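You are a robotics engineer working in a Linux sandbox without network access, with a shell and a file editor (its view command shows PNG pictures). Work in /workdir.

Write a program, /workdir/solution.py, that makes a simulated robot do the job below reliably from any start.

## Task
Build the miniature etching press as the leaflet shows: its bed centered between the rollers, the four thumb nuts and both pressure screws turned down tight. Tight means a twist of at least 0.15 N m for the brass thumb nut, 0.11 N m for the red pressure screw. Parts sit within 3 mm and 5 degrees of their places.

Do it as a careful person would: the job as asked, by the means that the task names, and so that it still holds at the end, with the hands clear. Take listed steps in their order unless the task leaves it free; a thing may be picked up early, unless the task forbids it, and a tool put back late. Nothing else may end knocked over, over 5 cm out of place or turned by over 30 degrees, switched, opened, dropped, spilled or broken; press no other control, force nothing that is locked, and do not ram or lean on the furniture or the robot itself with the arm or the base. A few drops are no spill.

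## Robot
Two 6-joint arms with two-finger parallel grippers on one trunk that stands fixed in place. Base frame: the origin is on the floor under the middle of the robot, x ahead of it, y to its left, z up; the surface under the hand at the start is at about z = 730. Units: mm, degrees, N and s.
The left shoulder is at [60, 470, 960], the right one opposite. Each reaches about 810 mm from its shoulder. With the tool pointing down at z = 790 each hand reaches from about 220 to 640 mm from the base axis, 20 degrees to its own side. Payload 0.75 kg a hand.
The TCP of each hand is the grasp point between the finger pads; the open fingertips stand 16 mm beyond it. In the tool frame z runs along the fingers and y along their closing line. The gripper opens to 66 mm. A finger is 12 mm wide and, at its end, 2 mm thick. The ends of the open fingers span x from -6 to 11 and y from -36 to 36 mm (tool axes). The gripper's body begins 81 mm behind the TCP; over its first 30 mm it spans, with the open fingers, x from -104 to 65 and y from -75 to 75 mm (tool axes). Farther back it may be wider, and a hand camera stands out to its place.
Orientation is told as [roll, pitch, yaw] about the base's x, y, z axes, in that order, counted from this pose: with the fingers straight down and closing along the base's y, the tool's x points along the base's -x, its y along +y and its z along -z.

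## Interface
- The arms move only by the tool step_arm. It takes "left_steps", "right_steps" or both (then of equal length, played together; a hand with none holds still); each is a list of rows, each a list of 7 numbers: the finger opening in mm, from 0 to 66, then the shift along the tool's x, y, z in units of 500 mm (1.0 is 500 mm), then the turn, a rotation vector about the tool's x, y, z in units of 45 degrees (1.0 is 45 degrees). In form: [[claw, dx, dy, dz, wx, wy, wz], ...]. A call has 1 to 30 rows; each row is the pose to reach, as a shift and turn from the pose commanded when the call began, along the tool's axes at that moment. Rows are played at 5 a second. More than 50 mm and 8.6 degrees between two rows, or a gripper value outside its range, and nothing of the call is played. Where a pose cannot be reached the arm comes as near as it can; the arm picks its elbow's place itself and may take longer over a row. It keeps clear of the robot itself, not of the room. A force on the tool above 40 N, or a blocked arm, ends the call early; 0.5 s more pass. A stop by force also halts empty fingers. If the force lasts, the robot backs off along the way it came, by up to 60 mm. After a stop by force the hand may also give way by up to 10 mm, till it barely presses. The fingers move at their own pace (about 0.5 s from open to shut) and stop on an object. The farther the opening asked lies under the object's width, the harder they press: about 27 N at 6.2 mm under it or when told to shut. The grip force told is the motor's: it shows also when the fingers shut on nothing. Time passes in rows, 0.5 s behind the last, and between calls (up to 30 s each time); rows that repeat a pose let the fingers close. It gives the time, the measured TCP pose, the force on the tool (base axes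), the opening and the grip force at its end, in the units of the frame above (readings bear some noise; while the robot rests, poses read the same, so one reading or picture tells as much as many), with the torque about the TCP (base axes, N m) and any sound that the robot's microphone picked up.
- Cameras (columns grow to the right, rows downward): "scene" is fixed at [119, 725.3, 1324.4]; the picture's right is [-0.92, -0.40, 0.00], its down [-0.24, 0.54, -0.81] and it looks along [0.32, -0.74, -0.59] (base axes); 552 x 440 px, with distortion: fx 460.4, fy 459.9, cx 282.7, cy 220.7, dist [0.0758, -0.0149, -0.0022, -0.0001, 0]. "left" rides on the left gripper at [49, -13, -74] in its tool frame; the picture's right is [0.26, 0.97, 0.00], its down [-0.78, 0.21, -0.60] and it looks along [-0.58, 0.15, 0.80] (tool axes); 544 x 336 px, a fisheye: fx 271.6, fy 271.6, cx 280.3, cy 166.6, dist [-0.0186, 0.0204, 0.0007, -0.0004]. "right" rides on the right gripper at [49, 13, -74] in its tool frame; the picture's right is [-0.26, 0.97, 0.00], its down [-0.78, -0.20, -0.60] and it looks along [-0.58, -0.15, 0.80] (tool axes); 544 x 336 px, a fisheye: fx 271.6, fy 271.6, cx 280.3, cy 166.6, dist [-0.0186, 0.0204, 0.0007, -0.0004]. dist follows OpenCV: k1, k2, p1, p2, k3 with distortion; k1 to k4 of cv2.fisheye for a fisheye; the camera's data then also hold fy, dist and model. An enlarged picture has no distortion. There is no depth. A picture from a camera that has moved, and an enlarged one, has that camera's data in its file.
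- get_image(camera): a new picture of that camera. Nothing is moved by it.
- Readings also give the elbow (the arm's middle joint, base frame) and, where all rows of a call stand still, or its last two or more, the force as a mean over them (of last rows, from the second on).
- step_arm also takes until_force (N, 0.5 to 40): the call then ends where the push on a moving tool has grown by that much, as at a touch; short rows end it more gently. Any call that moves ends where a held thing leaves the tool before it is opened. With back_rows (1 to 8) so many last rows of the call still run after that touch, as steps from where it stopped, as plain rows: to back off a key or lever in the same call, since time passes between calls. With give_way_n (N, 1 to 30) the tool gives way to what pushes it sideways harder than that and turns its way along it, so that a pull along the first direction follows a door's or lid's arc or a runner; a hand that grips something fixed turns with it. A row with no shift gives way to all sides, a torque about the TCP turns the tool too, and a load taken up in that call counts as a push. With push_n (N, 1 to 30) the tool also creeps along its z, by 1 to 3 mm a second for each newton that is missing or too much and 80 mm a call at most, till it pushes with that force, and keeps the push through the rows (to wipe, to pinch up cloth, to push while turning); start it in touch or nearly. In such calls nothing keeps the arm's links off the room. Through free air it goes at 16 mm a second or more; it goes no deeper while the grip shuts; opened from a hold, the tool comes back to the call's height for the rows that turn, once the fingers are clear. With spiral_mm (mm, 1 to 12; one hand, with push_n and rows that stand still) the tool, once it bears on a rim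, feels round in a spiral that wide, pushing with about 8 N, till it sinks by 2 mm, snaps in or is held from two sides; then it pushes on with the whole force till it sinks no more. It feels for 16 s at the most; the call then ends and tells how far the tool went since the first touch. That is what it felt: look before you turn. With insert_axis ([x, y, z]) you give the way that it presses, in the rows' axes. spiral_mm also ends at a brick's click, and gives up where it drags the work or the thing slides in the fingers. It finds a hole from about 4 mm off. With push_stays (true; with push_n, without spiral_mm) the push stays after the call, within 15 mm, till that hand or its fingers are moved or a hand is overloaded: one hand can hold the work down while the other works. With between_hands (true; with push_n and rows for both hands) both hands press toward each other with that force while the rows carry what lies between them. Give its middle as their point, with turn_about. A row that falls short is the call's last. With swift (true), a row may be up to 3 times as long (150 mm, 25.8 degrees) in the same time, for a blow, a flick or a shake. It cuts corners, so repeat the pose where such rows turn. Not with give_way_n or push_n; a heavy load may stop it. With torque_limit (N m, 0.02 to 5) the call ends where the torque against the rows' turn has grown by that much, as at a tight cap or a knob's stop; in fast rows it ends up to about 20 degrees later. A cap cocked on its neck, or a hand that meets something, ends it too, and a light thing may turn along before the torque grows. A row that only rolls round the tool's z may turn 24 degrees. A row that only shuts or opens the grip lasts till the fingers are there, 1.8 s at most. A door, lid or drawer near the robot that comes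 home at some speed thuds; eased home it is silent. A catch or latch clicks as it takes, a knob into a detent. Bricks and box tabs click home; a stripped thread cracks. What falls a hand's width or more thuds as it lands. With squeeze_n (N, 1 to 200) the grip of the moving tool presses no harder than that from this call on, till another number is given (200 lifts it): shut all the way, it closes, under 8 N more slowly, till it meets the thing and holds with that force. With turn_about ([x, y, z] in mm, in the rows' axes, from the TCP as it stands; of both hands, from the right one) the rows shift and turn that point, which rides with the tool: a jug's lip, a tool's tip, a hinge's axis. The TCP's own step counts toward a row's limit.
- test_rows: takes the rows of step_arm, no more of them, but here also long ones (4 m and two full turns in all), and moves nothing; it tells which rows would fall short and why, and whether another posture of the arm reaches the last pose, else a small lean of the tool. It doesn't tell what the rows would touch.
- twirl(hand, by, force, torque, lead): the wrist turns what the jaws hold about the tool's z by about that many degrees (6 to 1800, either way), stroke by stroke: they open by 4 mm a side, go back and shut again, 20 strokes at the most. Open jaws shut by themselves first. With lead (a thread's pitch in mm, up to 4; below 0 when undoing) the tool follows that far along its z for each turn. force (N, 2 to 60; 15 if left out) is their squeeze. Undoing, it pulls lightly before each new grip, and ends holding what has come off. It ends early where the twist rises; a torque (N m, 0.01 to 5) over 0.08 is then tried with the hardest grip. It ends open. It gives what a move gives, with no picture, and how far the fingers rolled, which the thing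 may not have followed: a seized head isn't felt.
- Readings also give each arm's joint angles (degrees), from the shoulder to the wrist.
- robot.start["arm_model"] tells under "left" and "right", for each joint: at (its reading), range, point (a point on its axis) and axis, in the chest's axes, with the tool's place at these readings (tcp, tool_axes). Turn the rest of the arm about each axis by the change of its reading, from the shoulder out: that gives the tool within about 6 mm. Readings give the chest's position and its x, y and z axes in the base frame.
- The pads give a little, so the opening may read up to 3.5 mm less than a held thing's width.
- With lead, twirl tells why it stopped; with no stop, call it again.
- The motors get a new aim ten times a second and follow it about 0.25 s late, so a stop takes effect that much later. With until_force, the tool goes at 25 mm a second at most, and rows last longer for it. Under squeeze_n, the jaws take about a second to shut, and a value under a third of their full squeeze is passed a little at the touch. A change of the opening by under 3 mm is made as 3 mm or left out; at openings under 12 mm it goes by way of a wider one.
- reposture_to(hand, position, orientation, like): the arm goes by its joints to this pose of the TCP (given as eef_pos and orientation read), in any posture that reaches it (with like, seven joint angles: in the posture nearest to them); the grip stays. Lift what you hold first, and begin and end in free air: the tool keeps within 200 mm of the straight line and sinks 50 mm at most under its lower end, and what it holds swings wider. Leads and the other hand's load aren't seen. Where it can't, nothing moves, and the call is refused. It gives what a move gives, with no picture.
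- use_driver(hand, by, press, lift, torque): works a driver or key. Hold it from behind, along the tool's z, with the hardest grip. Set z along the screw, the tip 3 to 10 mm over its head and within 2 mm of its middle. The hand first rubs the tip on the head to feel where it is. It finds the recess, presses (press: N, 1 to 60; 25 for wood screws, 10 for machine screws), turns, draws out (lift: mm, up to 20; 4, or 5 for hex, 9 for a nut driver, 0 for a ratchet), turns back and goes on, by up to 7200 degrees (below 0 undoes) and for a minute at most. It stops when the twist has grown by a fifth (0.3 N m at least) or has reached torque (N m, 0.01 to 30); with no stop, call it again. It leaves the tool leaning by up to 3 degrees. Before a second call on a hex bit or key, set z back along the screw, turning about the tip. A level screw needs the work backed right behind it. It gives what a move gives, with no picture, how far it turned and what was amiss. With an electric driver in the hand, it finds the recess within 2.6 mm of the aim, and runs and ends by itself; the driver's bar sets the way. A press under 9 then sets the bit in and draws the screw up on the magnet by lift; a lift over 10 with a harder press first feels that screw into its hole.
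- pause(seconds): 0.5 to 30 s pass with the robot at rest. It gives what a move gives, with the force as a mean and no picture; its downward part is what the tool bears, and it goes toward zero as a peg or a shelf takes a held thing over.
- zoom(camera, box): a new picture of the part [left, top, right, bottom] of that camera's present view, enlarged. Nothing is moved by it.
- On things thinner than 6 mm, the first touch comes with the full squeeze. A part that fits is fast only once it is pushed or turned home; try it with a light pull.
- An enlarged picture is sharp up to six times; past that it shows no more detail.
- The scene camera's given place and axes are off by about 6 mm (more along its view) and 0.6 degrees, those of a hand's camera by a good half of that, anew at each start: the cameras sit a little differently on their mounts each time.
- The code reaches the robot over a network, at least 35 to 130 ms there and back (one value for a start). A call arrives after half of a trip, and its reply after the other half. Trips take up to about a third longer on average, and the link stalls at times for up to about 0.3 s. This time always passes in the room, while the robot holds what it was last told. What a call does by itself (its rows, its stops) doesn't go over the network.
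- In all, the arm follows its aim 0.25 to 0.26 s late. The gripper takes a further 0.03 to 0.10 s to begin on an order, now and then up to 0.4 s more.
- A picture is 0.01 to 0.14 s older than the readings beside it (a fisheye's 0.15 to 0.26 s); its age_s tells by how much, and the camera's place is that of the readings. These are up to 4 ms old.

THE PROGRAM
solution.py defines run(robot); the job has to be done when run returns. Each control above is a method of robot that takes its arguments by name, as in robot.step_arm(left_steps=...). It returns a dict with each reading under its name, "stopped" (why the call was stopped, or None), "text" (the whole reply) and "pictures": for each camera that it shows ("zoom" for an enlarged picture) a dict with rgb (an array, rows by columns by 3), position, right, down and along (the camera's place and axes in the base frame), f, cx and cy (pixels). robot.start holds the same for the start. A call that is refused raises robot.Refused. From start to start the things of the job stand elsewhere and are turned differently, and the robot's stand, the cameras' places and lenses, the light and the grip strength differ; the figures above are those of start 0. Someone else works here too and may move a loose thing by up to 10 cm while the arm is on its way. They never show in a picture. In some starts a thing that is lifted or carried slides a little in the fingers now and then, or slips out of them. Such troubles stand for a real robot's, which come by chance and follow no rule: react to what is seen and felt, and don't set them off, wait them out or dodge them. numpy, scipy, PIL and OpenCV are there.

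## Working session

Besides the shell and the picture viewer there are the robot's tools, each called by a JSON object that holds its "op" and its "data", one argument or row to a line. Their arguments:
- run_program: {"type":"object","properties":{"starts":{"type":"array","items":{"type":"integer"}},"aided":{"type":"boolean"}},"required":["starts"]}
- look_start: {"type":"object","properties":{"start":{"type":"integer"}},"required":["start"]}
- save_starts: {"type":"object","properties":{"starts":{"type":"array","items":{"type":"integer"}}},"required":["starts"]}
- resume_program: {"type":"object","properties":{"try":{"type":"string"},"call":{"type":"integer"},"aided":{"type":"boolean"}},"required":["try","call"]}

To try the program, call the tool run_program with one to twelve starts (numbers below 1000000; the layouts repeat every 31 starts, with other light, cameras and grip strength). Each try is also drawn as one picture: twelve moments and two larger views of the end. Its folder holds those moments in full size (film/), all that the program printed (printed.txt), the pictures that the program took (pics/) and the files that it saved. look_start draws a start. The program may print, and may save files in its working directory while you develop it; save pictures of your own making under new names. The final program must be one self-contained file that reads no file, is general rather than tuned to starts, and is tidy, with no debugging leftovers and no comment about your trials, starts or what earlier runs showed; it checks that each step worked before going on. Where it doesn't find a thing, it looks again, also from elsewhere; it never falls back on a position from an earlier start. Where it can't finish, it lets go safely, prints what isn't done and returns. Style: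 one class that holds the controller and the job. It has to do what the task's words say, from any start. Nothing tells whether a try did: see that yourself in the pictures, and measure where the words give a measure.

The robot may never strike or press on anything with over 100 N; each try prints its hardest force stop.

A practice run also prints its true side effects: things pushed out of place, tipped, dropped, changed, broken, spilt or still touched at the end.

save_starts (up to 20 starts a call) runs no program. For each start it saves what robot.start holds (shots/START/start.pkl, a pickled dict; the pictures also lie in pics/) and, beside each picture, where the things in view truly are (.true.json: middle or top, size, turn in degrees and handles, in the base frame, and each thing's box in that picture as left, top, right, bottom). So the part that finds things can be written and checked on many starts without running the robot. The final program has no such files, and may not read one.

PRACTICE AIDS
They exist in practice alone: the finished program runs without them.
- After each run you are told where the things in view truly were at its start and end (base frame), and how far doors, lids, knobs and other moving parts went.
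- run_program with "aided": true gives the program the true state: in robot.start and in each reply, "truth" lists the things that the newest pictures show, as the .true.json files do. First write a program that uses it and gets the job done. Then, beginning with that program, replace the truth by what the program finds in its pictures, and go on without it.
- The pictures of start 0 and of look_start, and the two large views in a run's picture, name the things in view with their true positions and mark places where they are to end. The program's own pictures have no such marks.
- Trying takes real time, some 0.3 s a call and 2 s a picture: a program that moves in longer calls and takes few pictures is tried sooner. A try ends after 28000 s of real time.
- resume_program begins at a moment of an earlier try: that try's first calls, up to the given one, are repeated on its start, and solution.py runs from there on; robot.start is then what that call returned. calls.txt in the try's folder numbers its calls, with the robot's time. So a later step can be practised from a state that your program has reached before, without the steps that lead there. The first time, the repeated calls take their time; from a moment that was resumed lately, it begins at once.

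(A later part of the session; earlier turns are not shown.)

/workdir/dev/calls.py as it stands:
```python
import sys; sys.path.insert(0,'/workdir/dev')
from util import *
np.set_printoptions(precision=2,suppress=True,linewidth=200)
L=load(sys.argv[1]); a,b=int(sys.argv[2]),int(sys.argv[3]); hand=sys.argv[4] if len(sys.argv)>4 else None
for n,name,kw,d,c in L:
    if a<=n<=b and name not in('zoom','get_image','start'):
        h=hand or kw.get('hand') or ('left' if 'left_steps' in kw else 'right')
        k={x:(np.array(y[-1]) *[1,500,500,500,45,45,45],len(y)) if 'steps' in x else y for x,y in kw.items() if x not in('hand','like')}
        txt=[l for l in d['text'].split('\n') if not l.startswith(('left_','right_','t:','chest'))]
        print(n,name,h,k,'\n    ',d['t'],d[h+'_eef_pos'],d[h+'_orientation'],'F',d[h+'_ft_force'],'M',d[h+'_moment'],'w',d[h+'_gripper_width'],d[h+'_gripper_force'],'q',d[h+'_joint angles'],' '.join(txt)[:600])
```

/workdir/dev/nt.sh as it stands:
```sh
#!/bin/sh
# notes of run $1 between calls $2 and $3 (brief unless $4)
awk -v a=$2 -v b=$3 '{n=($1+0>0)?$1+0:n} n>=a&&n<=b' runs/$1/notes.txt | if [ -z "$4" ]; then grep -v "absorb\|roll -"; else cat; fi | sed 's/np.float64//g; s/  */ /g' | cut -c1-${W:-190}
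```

View /workdir/pics/a.png

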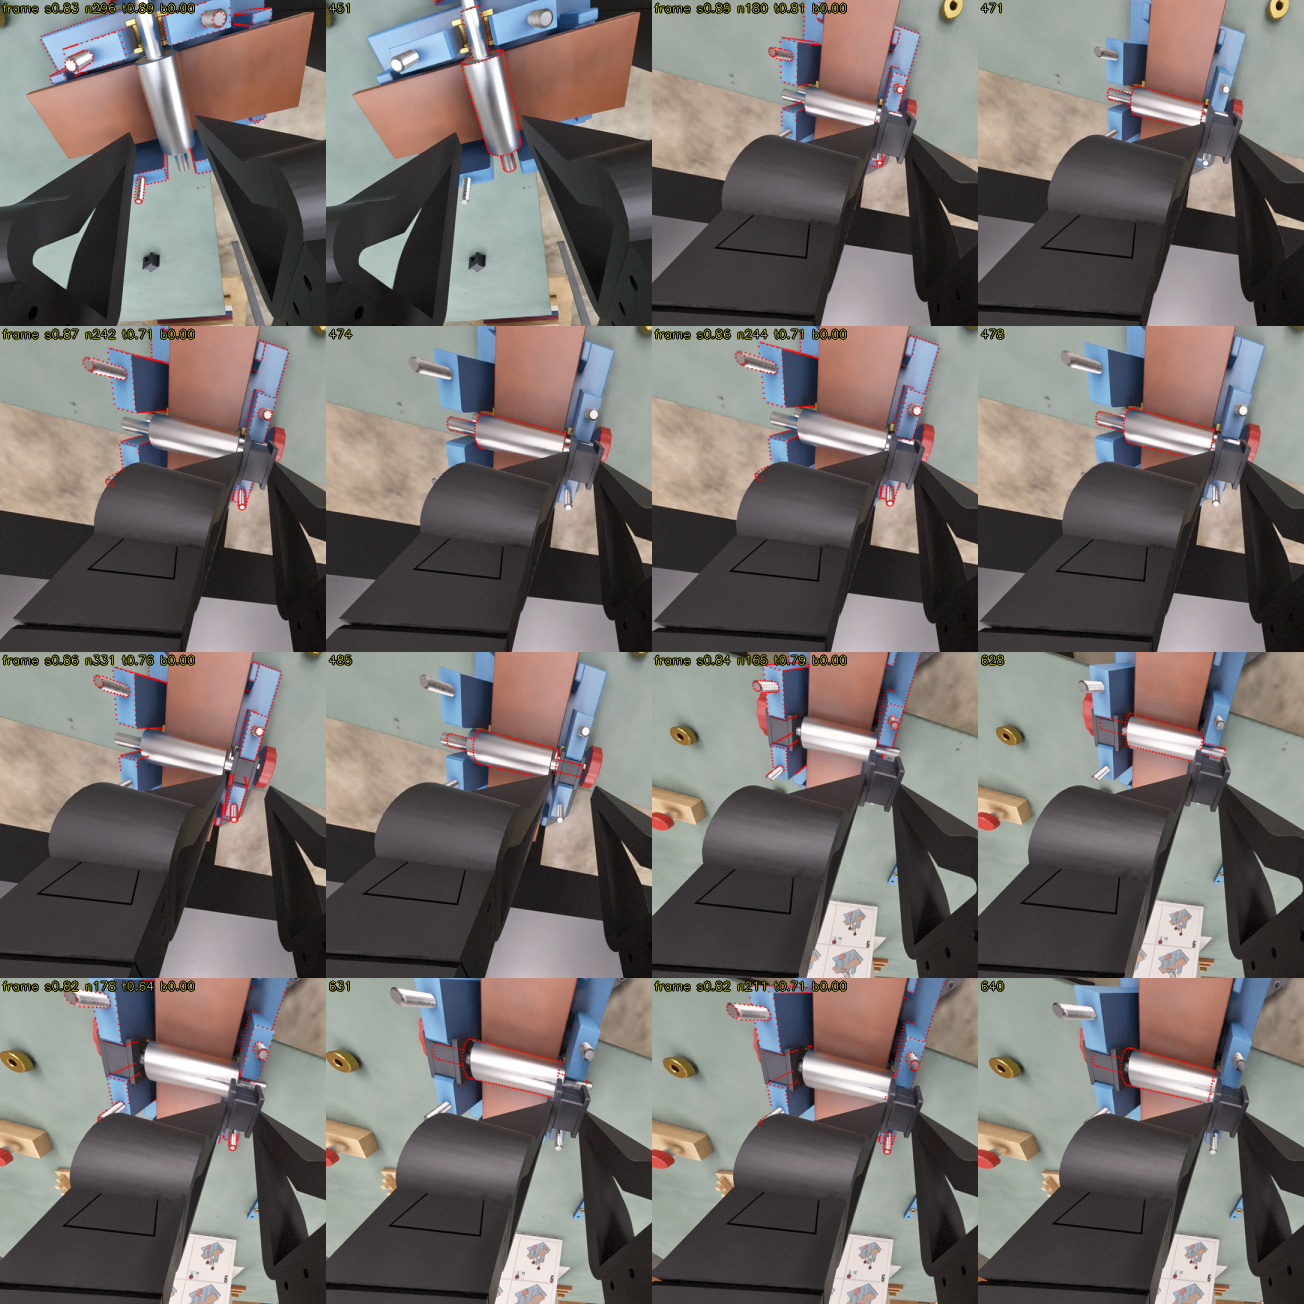

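```bash
cd /workdir; grep -h -H "STOP\|SOUND" runs/03[6-9]*/notes.txt | sed 's/runs\///; s/\/notes.txt//' | cut -c1-170; W=150 dev/nt.sh 039_start3 388 470 | grep -v "^[0-9]* id \|hop err"
```

```text
037_start0:134 SOUND heard: thud
039_start0:499 STOP stopped in row 5 (right hand): the held thing left the tool; the commanded pose is now the measured one
039_start3:451 STOP stopped in row 4 (left hand): the held thing left the tool; the commanded pose is now the measured one
039_start3:451 SOUND heard: thud
039_start3:468 STOP stopped in row 8 (left hand): the held thing left the tool; the commanded pose is now the measured one
388 NOT SEEN plain roller s0.35 n156 t0.38 b0.07 [-0.09 0. -0.29 -0.22 0. 0.56]
388 see plain roller s0.85 n155 t0.44 b0.00 [-2.68 -0.48 0.2 -0.23 -0. 0.25]
388 see_seated True plain roller [-2.68 -0.48 64.41] tilt 0.3
388 seated True plain roller [-2.68 -0.48 0.21] 0.3
388 ==== MARK lay plain roller t 495.5
388 -- take left upper bearing [483.89 185.19 741. ] cost 0.9 tilt 10 t 495.5
394 see upper bearing s0.83 n580 t0.78 b0.04 [ 1.31 3.14 -0.11 0.14 0.97 0.2 ]
397 see upper bearing s0.77 n681 t0.79 b0.05 [-0.32 -1.68 0.4 -0.74 1.23 0.79]
399 see upper bearing s0.77 n670 t0.78 b0.04 [-0.67 -0.31 -1.32 0.63 0.73 -0.03]
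400 sink 10.2 short -0.8 moved [ 0.11 0.06 -11.01] F [-5.3, 4.6, 3.0]
402 rise 40 [-0.97 -1.09 38.13]
403 held upper bea s0.78 n547 change [-0.47 -0.07 0.98 0.73 1.91 -0.62] pos [ 3. 0.07 18.09] w 18.6
403 -- aside upper bearing
407 held upper bea s0.73 n542 change [-0.04 0.04 -0.11 0.04 -0.04 -0.05] pos [ 2.99 0.03 18.2 ] w 18.6
410 sink 7.8 short 4.9 moved [ 4.33 -0.07 -2.94] F [-8.5, 2.1, 10.7]
412 rise 40 [ 0.59 -0.33 40.94]
413 see upper bearing s0.75 n476 t0.75 b0.09 [-0.46 -0.16 0.47 0.15 0.45 -0.07]
413 put at [520. 440. 741.]
413 -- take left upper bearing [417.83 302.13 741. ] cost 0.9 tilt 10 t 530.3
417 see upper bearing s0.83 n423 t0.80 b0.01 [ 0.14 2.76 -0.84 -0.47 0.43 0.21]
420 see upper bearing s0.76 n678 t0.83 b0.05 [-1.26 -1.84 0.32 -0.89 0.67 0.45]
422 see upper bearing s0.79 n685 t0.85 b0.02 [-0.09 0.2 0.03 -0.76 0.5 0.03]
424 sink 8.9 short -1.5 moved [ 0.03 0.25 -10.41] F [-6.0, 4.0, 3.3]
426 rise 40 [-0.31 -0.3 39.51]
427 held upper bea s0.77 n525 change [ 0.09 0.01 0.72 0.28 0.94 -0.85] pos [ 3.94 -0.01 18.78] w 18.3
427 -- aside upper bearing
431 held upper bea s0.77 n525 change [-0.01 -0.03 0.02 0.04 -0.05 -0. ] pos [ 3.93 0.01 18.76] w 18.3
434 sink 10.0 short 3.3 moved [ 1.69 -0.36 -6.64] F [-9.5, 3.5, 12.5]
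436 rise 40 [-0.42 -0.98 39.24]
437 see upper bearing s0.78 n477 t0.79 b0.06 [ 0.89 0.79 0.23 0.33 0.18 -0.82]
437 put at [480. 320. 741.]
437 -- take left upper bearing [480.88 321.83 741. ] cost 0.9 tilt 10 t 562.3
441 see upper bearing s0.82 n481 t0.80 b0.05 [ 0.4 1.23 -0.26 0.08 0.36 -1.18]
444 see upper bearing s0.75 n682 t0.89 b0.03 [-1.52 -1.94 0.4 -1.27 0.38 0.72]
446 see upper bearing s0.75 n686 t0.89 b0.03 [ 0.26 -0.07 -0.11 -1.13 0.11 -0.16]
447 sink 10.0 short 0.2 moved [ 0.1 -0.45 -9.82] F [-4.2, 1.6, 2.9]
449 rise 40 [-0.12 -0.58 38.77]
450 held upper bea s0.76 n528 change [ 0.36 -0.07 0.71 -0.72 -1.04 -0.68] pos [ 4.62 -0.07 20.14] w 18.3
450 -- insert left upper bearing [ 0. -42. 67.6] t 579.0
451 STOP stopped in row 4 (left hand): the held thing left the tool; the commanded pose is now the measured one
451 SOUND heard: thud
451 !!!! FAILED RuntimeError('stopped in row 4 (left hand): the held thing left the tool; the commanded pose is now the measured one') t 581.7 ['lay',
457 -- take left upper bearing [521.81 442.12 741. ] cost 0.9 tilt 10 t 586.4
460 see upper bearing s0.79 n493 t0.78 b0.09 [ 5.3 1.71 -1.2 -0.36 0.09 0.44]
463 see upper bearing s0.77 n682 t0.84 b0.06 [-3.05 -1.4 -2.21 -0.81 0.55 0.49]
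465 see upper bearing s0.75 n679 t0.85 b0.05 [-0.22 -0.12 -0.05 -0.8 0.37 0.09]
466 sink 10.1 short 0.3 moved [-0.15 0.06 -9.74] F [-3.6, 1.4, 2.1]
468 STOP stopped in row 8 (left hand): the held thing left the tool; the commanded pose is now the measured one
468 !!!! FAILED RuntimeError('stopped in row 8 (left hand): the held thing left the tool; the commanded pose is now the measured one') t 603.8 ['lay',
470 rise 95 [-0.52 -0.76 98.88]
```

```bash
cd /workdir; python3 - <<'E'
import re,glob,numpy as np
for f in sorted(glob.glob('runs/039*/notes.txt')):
    t=open(f).read()
    r=[(int(m.group(1)),float(m.group(3))) for m in re.finditer(r'(\d+) absorb (\w+) frame score [\d.]+ chi ([\d.]+)',t)]
    c=np.array([x[1] for x in r]); print(f,len(c),np.percentile(c,[50,90,97]).round(1),[x for x in r if x[1]>18])
    r=[(int(m.group(1)),m.group(3)[:5],float(m.group(4))) for m in re.finditer(r'(\d+) absorb (\w+) ((?!frame)[a-z ]+) score [\d.]+ chi ([\d.]+)',t)]
    c=np.array([x[2] for x in r]); print('    other',len(c),np.percentile(c,[50,90,97]).round(1),[x for x in r if x[2]>18])
E
```

```text
runs/039_start0/notes.txt 64 [0.7 2.5 4. ] []
    other 72 [0.4 1.1 1.7] []
runs/039_start1/notes.txt 104 [0.9 3.2 4.4] []
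    other 116 [0.5 1.4 2.3] []
runs/039_start17/notes.txt 88 [0.8 2.7 6.8] []
    other 89 [0.3 1.  1.8] []
runs/039_start3/notes.txt 35 [1.6 4.2 4.4] []
    other 88 [0.4 1.7 2.8] []
runs/039_start4/notes.txt 57 [ 0.9  3.4 14.2] [(661, 133.5), (665, 30.5)]
    other 65 [0.3 1.5 2.8] []
runs/039_start9/notes.txt 45 [1.4 2.9 6.3] []
    other 69 [0.5 1.8 3.1] []
```

```bash
cd /workdir; grep -n "FAILED\|MARK" runs/039_start4/notes.txt | cut -c1-200 | tail -12; n=$(grep "FAILED" runs/039_start4/notes.txt | sed -n 2p | cut -d' ' -f1); W=200 dev/nt.sh 039_start4 $((n-22)) $((n+2)) all | grep -v "absorb\| see \|NOT SEEN"
```

```text
365:484 ==== MARK lay upper bearing t 616.8
397:515 ==== MARK lay bridge t 658.9
452:572 ==== MARK lay bridge t 734.9
603:686 ==== MARK screw_on thumb nut t 927.3
629:712 !!!! FAILED RuntimeError("the frame can't be seen") t 966.7 ['screw_on', 'insert', 'insert']
634:718 !!!! FAILED RuntimeError("the frame can't be seen") t 972.4 ['screw_on', 'insert', 'insert']
641:731 !!!! FAILED RuntimeError("the frame can't be seen") t 988.9 ['screw_on', 'insert', 'insert']
646:737 !!!! FAILED RuntimeError("the frame can't be seen") t 994.8 ['screw_on', 'insert', 'insert']
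651:743 !!!! FAILED RuntimeError("the frame can't be seen") t 1000.3 ['screw_on', 'insert', 'insert']
656:749 !!!! FAILED RuntimeError("the frame can't be seen") t 1006.0 ['screw_on', 'insert', 'insert']
657:752 ==== MARK withdraw  t 1009.9
667:766 ==== MARK withdraw  t 1028.9
693 hop err [-0.51 1.71 1.14] [-0.06 -0.5 -0.22] droop [ 0.22 0.26 0.43 -0.07 0.21 0.06]
695 hop err [0.9 1.45 0.26] [-0.13 -0.36 0.05] droop [ 0.21 0.27 0.37 -0.02 0.03 0.03]
697 hop err [-0.8 -1.34 -0.73] [-0. 0.08 0.04] droop [ 0.2 0.24 0.56 -0. -0.08 0.03]
699 hop err [-0.97 -1.85 -0.8 ] [ 0.06 0.55 -0.15] droop [ 0.17 0.3 0.59 0.05 0.16 -0.13]
701 hop err [1.59 2.19 1.1 ] [-0.09 -0.59 -0.01] droop [ 0.16 0.25 0.5 0.02 -0.05 -0.13]
703 hop err [-0.71 -1.21 -0.81] [0.07 0.45 0.01] droop [ 0.15 0.34 0.47 0.05 0.16 -0.15]
704 sink 10.4 short -0.0 moved [ 0.14 0.04 -10.44] F [-3.1, -3.6, 3.0]
706 rise 40 [ 0.6 -0.31 39.85]
707 held thumb nut s0.75 n352 change [ 1.18 0.01 -0.18 0.01 0.27 -0. ] pos [-0.39 0.01 14.76] w 18.8
707 -- insert right thumb nut [-30. 42. 99.1] t 961.8
711 held thumb nut s0.72 n351 change [-0.08 -0.02 0.04 -0.01 0.69 -0. ] pos [-0.31 -0.01 14.72] w 18.8
712 !!!! FAILED RuntimeError("the frame can't be seen") t 966.7 ['screw_on', 'insert', 'insert']
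714 rise 6 [-0.1 -0.44 6.52]
714 -- insert right thumb nut [-30. 42. 99.1] t 970.6
```

```bash
cd /workdir; W=210 dev/nt.sh 039_start4 600 686 all | grep -v " see \|NOT SEEN\|hop err"; python3 dev/calls.py 039_start4 640 656 right | cut -c1-300 | head -40
```

```text
600 roll 308 op 16 () 0.08 t 778 tip [ 29.48 40.67 102.91] left 1 F [-2.7, -4.7, 2.2] Mz 0.08 w 18.5 13.1 
601 roll -299 op 33 () t 781 tip [28.88 39.34 99.78] left 298 F [3.2, 6.3, 1.2] Mz -0.07 w 32.5 0.0 
602 see_seated True thumb nut [ 30.43 41.71 104.09] tilt 0.7
603 roll 298 op 16 () 0.08 t 787 tip [29.57 40.23 98.49] left 1 F [3.7, 6.8, 0.5] Mz 0.1 w 18.5 12.4 
604 roll -299 op 33 () t 791 tip [28.28 38.56 97.18] left 299 F [-5.1, -6.4, -1.0] Mz -0.1 w 32.5 0.0 
605 see_seated True thumb nut [ 29.88 41.56 103.64] tilt 0.5
606 rise 40 [ 0.18 -1.05 42.18]
612 absorb left frame score 0.81 chi 0.3 inn [-0.76 0.05 -1.22 0.01 0.22 0.15] [ 0.42 -0.19 -0.07 -0.32 -0.17 -2.29] [298.63 -13.94 5.63]
613 see_seated True thumb nut [ 30.12 42.54 106.04] tilt 0.3
616 absorb left frame score 0.84 chi 0.4 inn [ 0.27 -0.63 0.79 -0.1 -0.13 -0.03] [ 0.39 -0.13 -0.03 -0.29 -0.15 -2.31] [298.62 -13.98 5.63]
617 see_seated True thumb nut [ 30.17 42.34 104.65] tilt 0.5
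619 absorb left frame score 0.77 chi 1.9 inn [-0.65 0.43 0.17 0.05 0.37 0.04] [ 0.42 -0.15 -0.04 -0.38 -0.22 -2.32] [298.6 -13.89 5.48]
620 see_seated True thumb nut [ 30.27 42.38 104.61] tilt 0.7
621 sink 10.8 short -0.3 moved [ 0.4 -0.64 -11.1 ] F [0.8, -0.6, 2.4]
622 roll 155 op 16 () 0.08 t 815 tip [ 29.37 42.59 102. ] left 2 F [0.3, 2.2, 6.0] Mz 0.1 w 18.5 12.3 
623 roll -298 op 33 () t 818 tip [28.95 42.6 99.39] left 298 F [2.9, -4.2, 0.3] Mz -0.08 w 32.5 0.1 
624 see_seated True thumb nut [ 30.1 42.29 104.17] tilt 0.4
625 roll 298 op 16 () 0.08 t 824 tip [29.29 42.92 98.69] left 2 F [-0.6, 2.0, 0.1] Mz 0.11 w 18.5 13.7 
626 roll -298 op 33 () t 828 tip [28.28 43.49 98.79] left 299 F [-0.9, 2.9, 1.0] Mz -0.06 w 32.5 0.0 
627 see_seated True thumb nut [ 29.72 42.15 103.81] tilt 0.5
628 roll 299 op 16 () 0.08 t 834 tip [29. 43.09 98.19] left 1 F [-0.9, 1.8, 0.8] Mz 0.16 w 18.5 13.4 
629 roll -299 op 33 () t 837 tip [28.35 42.94 97.99] left 299 F [2.0, -3.9, 0.8] Mz -0.06 w 32.5 0.0 
630 see_seated True thumb nut [ 30.28 41.34 102.87] tilt 0.5
631 roll 299 op 16 () 0.08 t 842 tip [28.8 43.11 97.59] left 1 F [-3.5, 5.2, 0.3] Mz 0.15 w 18.5 13.4 
632 roll -299 op 33 () t 846 tip [28.45 42.93 97.59] left 299 F [1.8, -2.9, 0.5] Mz -0.1 w 32.5 0.1 
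633 see_seated True thumb nut [ 29.97 41.86 102.45] tilt 0.7
634 roll 299 op 16 () 0.08 t 852 tip [28.7 43.25 97.09] left 1 F [2.2, -2.2, 0.8] Mz 0.15 w 18.5 13.9 
635 roll -299 op 33 () t 856 tip [27.2 44.51 97.18] left 299 F [-2.9, 5.0, -0.2] Mz -0.09 w 32.5 0.1 
636 see_seated True thumb nut [ 29.8 42.25 101.45] tilt 0.5
637 rise 40 [ 0.27 -0.08 41.41]
641 absorb left frame score 0.83 chi 0.1 inn [ 0.02 -0.01 -0.93 -0.06 -0.02 0.13] [ 0.42 -0.13 -0.25 -0.39 0.01 -2.44] [298.56 -13.84 5.51]
642 see_seated True thumb nut [ 30.16 42.66 102.46] tilt 0.3
645 absorb left frame score 0.80 chi 0.7 inn [ 0.07 0.16 -0.14 0.23 -0.18 -0.05] [ 0.35 -0.18 -0.14 -0.26 -0.11 -2.51] [298.57 -13.9 5.54]
646 see_seated True thumb nut [ 30.53 42.4 102.27] tilt 0.2
648 absorb left frame score 0.81 chi 0.9 inn [ 0.06 -0.11 0.04 0.12 -0.09 -0.06] [ 0.32 -0.21 -0.05 -0.21 -0.18 -2.5 ] [298.58 -14.21 5.57]
649 see_seated True thumb nut [ 30.47 42.49 101.59] tilt 0.5
651 sink 10.9 short -1.5 moved [ -0.87 1.06 -12.41] F [-0.2, 1.4, 3.3]
652 roll 152 op 16 () 0.08 t 878 tip [30.7 42.3 98.7] left 1 F [-3.8, 5.8, 1.4] Mz 0.11 w 18.5 13.8 
653 roll -299 op 33 () t 882 tip [29.43 43.29 96.79] left 299 F [-1.7, 4.0, 1.3] Mz -0.09 w 32.5 0.1 
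654 see_seated True thumb nut [ 30.25 42.6 101.63] tilt 0.2
655 roll 299 op 16 () 0.08 t 888 tip [44.92 52.4 96. ] left 44 F [-1.7, 1.4, -0.2] Mz 0.02 w 15.8 0.0 stopped in row 13 (left hand): the held thing left the tool; the commanded pose is now the measured one
656 roll -256 op 33 () t 891 tip [12.06 36.42 98.58] left 299 F [-9.0, -4.9, 3.0] Mz -0.29 w 30.8 0.1 
657 see_seated False thumb nut [ 30.25 42.6 101.63] tilt 0.2
658 rise 40 [ 0.45 -0.46 47.02]
661 absorb left frame score 0.69 chi 133.5 inn [ 6.72 -8.95 1.56 -0.3 0.03 -5.93] [ 0.77 -1.74 3.17 0.22 -0.76 3.33] [299.42 -14.97 4.07]
662 see_seated True thumb nut [30.31 41.84 99.97] tilt 1.6
665 absorb left frame score 0.84 chi 30.5 inn [-2.72 -1.28 -0.97 0.81 0.8 0.69] [ 0.58 -2.16 3.88 -0.03 -1.52 2.39] [300.62 -16.48 2.92]
666 see_seated True thumb nut [30.86 41.54 99.3 ] tilt 1.3
668 absorb left frame score 0.85 chi 6.6 inn [-0.69 0.81 -0.53 0.55 0.33 0.05] [ 0.58 -2.28 4.05 -0.05 -1.81 2.29] [300.88 -16.78 2.63]
669 see_seated True thumb nut [30.57 41.94 99.36] tilt 0.9
671 sink 11.4 short -1.3 moved [ -0.68 0.94 -12.7 ] F [0.0, 0.5, 2.4]
672 roll 142 op 16 () 0.08 t 911 tip [31.38 47.68 96.7 ] left 114 F [0.0, 1.4, 3.2] Mz -0.17 w 18.0 11.6 stopped in row 4 (left hand): the torque grew by the amount asked; the commanded pose is now the measured
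673 roll -186 op 33 () t 914 tip [31.27 45.22 96.3 ] left 300 F [-1.1, 2.8, 0.6] Mz -0.09 w 32.8 0.0 
674 see_seated True thumb nut [ 30.52 42.05 100.09] tilt 0.5
675 roll 6 op 33 (4,) t 916 tip [32.04 44.98 96.31] left 296 F [0.1, -1.0, 0.2] Mz 0.19 w 32.8 0.1 
676 roll 6 op 33 (4,) t 917 tip [31.04 44.81 96.21] left 289 F [-1.8, 3.6, -0.2] Mz 0.1 w 32.8 0.0 
677 roll 6 op 33 (4,) t 918 tip [32.31 44.83 96.4 ] left 283 F [0.7, -1.0, -0.2] Mz 0.14 w 32.8 0.1 
678 roll 6 op 0 (4,) t 919 tip [31.59 45. 96.21] left 277 F [-6.0, 8.2, -0.1] Mz 0.13 w 18.5 25.2 
679 roll 6 op 0 (4,) t 921 tip [32.18 45.14 96.41] left 271 F [0.6, 0.0, -0.7] Mz 0.22 w 18.5 25.0 
680 roll 6 op 0 (4,) t 922 tip [32.49 45. 96.4 ] left 266 F [-2.6, 3.8, 0.0] Mz 0.4 w 18.5 25.1 
681 roll 6 op 0 (4,) t 923 tip [33.52 45.65 96.5 ] left 259 F [-3.4, 6.9, 0.1] Mz 0.33 w 18.8 25.2 
682 roll 6 op 0 (4,) t 924 tip [34.38 45.7 96.2 ] left 254 F [-0.8, 2.2, -0.2] Mz 0.3 w 19.0 25.1 
683 tighten True thumb nut 0 idle [0.19 0.1 0.14] [-0.01 0.08 0.26 0.19 0.16]
684 rise 40 [ 2.44 -0.87 47.36]
685 absorb left frame score 0.86 chi 0.2 inn [ 0.88 0.43 -0.19 0.1 -0.07 0.2 ] [ 0.62 -2.3 4.07 0.03 -1.83 2.12] [300.89 -16.81 2.69]
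686 see_seated True thumb nut [30.04 41.41 99.61] tilt 0.7
686 seated True thumb nut [ 0.04 -0.59 0.51] 0.7
686 ==== MARK screw_on thumb nut t 927.3
686 -- take right thumb nut [ 260.9 -146.89 737. ] cost 0.0 tilt 0 t 927.3
640 step_arm right {'left_steps': (array([33.6,  0. ,  0. ,  0. ,  0. ,  0. ,  0. ]), 2)} 
     863.0 [329.0, -443.4, 960.5] [4.3, -0.2, 0.9] F [6.6, 0.3, 1.2] M [-0.02, 0.11, 0.13] w 32.5 0.0 q [2.5, -13.4, 0.0, 124.0, 4.5, 69.2, 0.0] left joints allow a turn about the tool's z of: [170.0, -170.0]
644 step_arm right {'left_steps': (array([33.6 ,  0.86,  0.69, 58.7 , -0.53,  0.49, -0.17]), 15)} 
     867.3 [329.0, -443.4, 960.5] [4.3, -0.2, 0.9] F [5.7, 0.1, 0.9] M [-0.03, 0.09, 0.13] w 32.5 0.1 q [2.5, -13.4, 0.0, 124.0, 4.5, 69.2, 0.0] left joints allow a turn about the tool's z of: [170.0, -170.0]
647 step_arm right {'left_steps': (array([33.6 ,  2.08, -2.39,  1.64, -0.09,  0.64, -0.09]), 15)} 
     871.6 [329.0, -443.4, 960.5] [4.3, -0.2, 0.9] F [5.8, 1.0, 1.1] M [-0.05, 0.13, 0.13] w 32.5 0.0 q [2.5, -13.4, 0.0, 124.0, 4.5, 69.2, 0.0] left joints allow a turn about the tool's z of: [170.0, -170.0]
650 step_arm right {'left_steps': (array([33.6 ,  0.02,  0.05, 10.93,  0.  ,  0.  ,  0.  ]), 4)} 
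     873.5 [329.0, -443.4, 960.5] [4.3, -0.2, 0.9] F [5.9, 0.1, 1.3] M [-0.04, 0.1, 0.1] w 32.5 0.0 q [2.5, -13.4, 0.0, 124.0, 4.5, 69.2, 0.0] left joints allow a turn about the tool's z of: [170.0, -170.0]
651 step_arm right {'left_steps': (array([33.6 ,  0.  ,  0.01,  1.5 ,  0.  ,  0.  ,  0.  ]), 1)} 
     874.2 [329.0, -443.4, 960.5] [4.3, -0.2, 0.9] F [5.8, 0.4, 0.3] M [-0.02, 0.11, 0.12] w 32.5 0.1 q [2.5, -13.4, 0.0, 124.0, 4.5, 69.2, 0.0] left joints allow a turn about the tool's z of: [170.0, -170.0]
652 step_arm right {'left_steps': (array([ 15.6 ,   0.  ,   0.  ,   0.  ,   0.  ,   0.  , 151.94]), 8), 'torque_limit': 0.08} 
     877.8 [329.0, -443.4, 960.5] [4.3, -0.2, 0.9] F [5.7, 0.4, 0.3] M [0.0, 0.06, 0.12] w 32.5 0.0 q [2.5, -13.4, 0.0, 124.0, 4.5, 69.2, 0.0] left joints allow a turn about the tool's z of: [20.0, -320.0]
653 step_arm right {'left_steps': (array([  32.6 ,    0.  ,    0.  ,   -0.  ,    0.  ,    0.  , -298.72]), 14)} 
     882.3 [329.0, -443.4, 960.5] [4.3, -0.2, 0.9] F [6.1, 0.2, 1.3] M [-0.02, 0.07, 0.1] w 32.5 0.2 q [2.5, -13.4, 0.0, 124.0, 4.5, 69.2, 0.0] left joints allow a turn about the tool's z of: [320.0, -20.0]
655 step_arm right {'left_steps': (array([ 15.6 ,   0.  ,   0.  ,   0.  ,   0.  ,   0.  , 298.76]), 14), 'torque_limit': 0.08} 
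     888.1 [329.4, -443.3, 960.6] [4.3, -0.3, 0.9] F [2.4, 0.1, 1.0] M [-0.02, 0.09, -0.05] w 32.5 0.1 q [2.5, -13.4, 0.0, 124.0, 4.6, 69.0, 0.0] left joints allow a turn about the tool's z of: [70.0, -280.0] stopped in row 13 (left hand): the held thing left the tool; the commanded pose is now the 
656 step_arm right {'left_steps': (array([  32.6 ,    0.  ,    0.  ,   -0.  ,    0.  ,    0.  , -255.69]), 13)} 
     891.3 [329.5, -443.2, 960.6] [4.3, -0.3, 0.8] F [0.8, 0.3, 0.3] M [-0.03, 0.11, -0.07] w 32.5 0.0 q [2.5, -13.4, 0.0, 124.0, 4.6, 69.0, 0.0] left joints allow a turn about the tool's z of: [320.0, -20.0]
```

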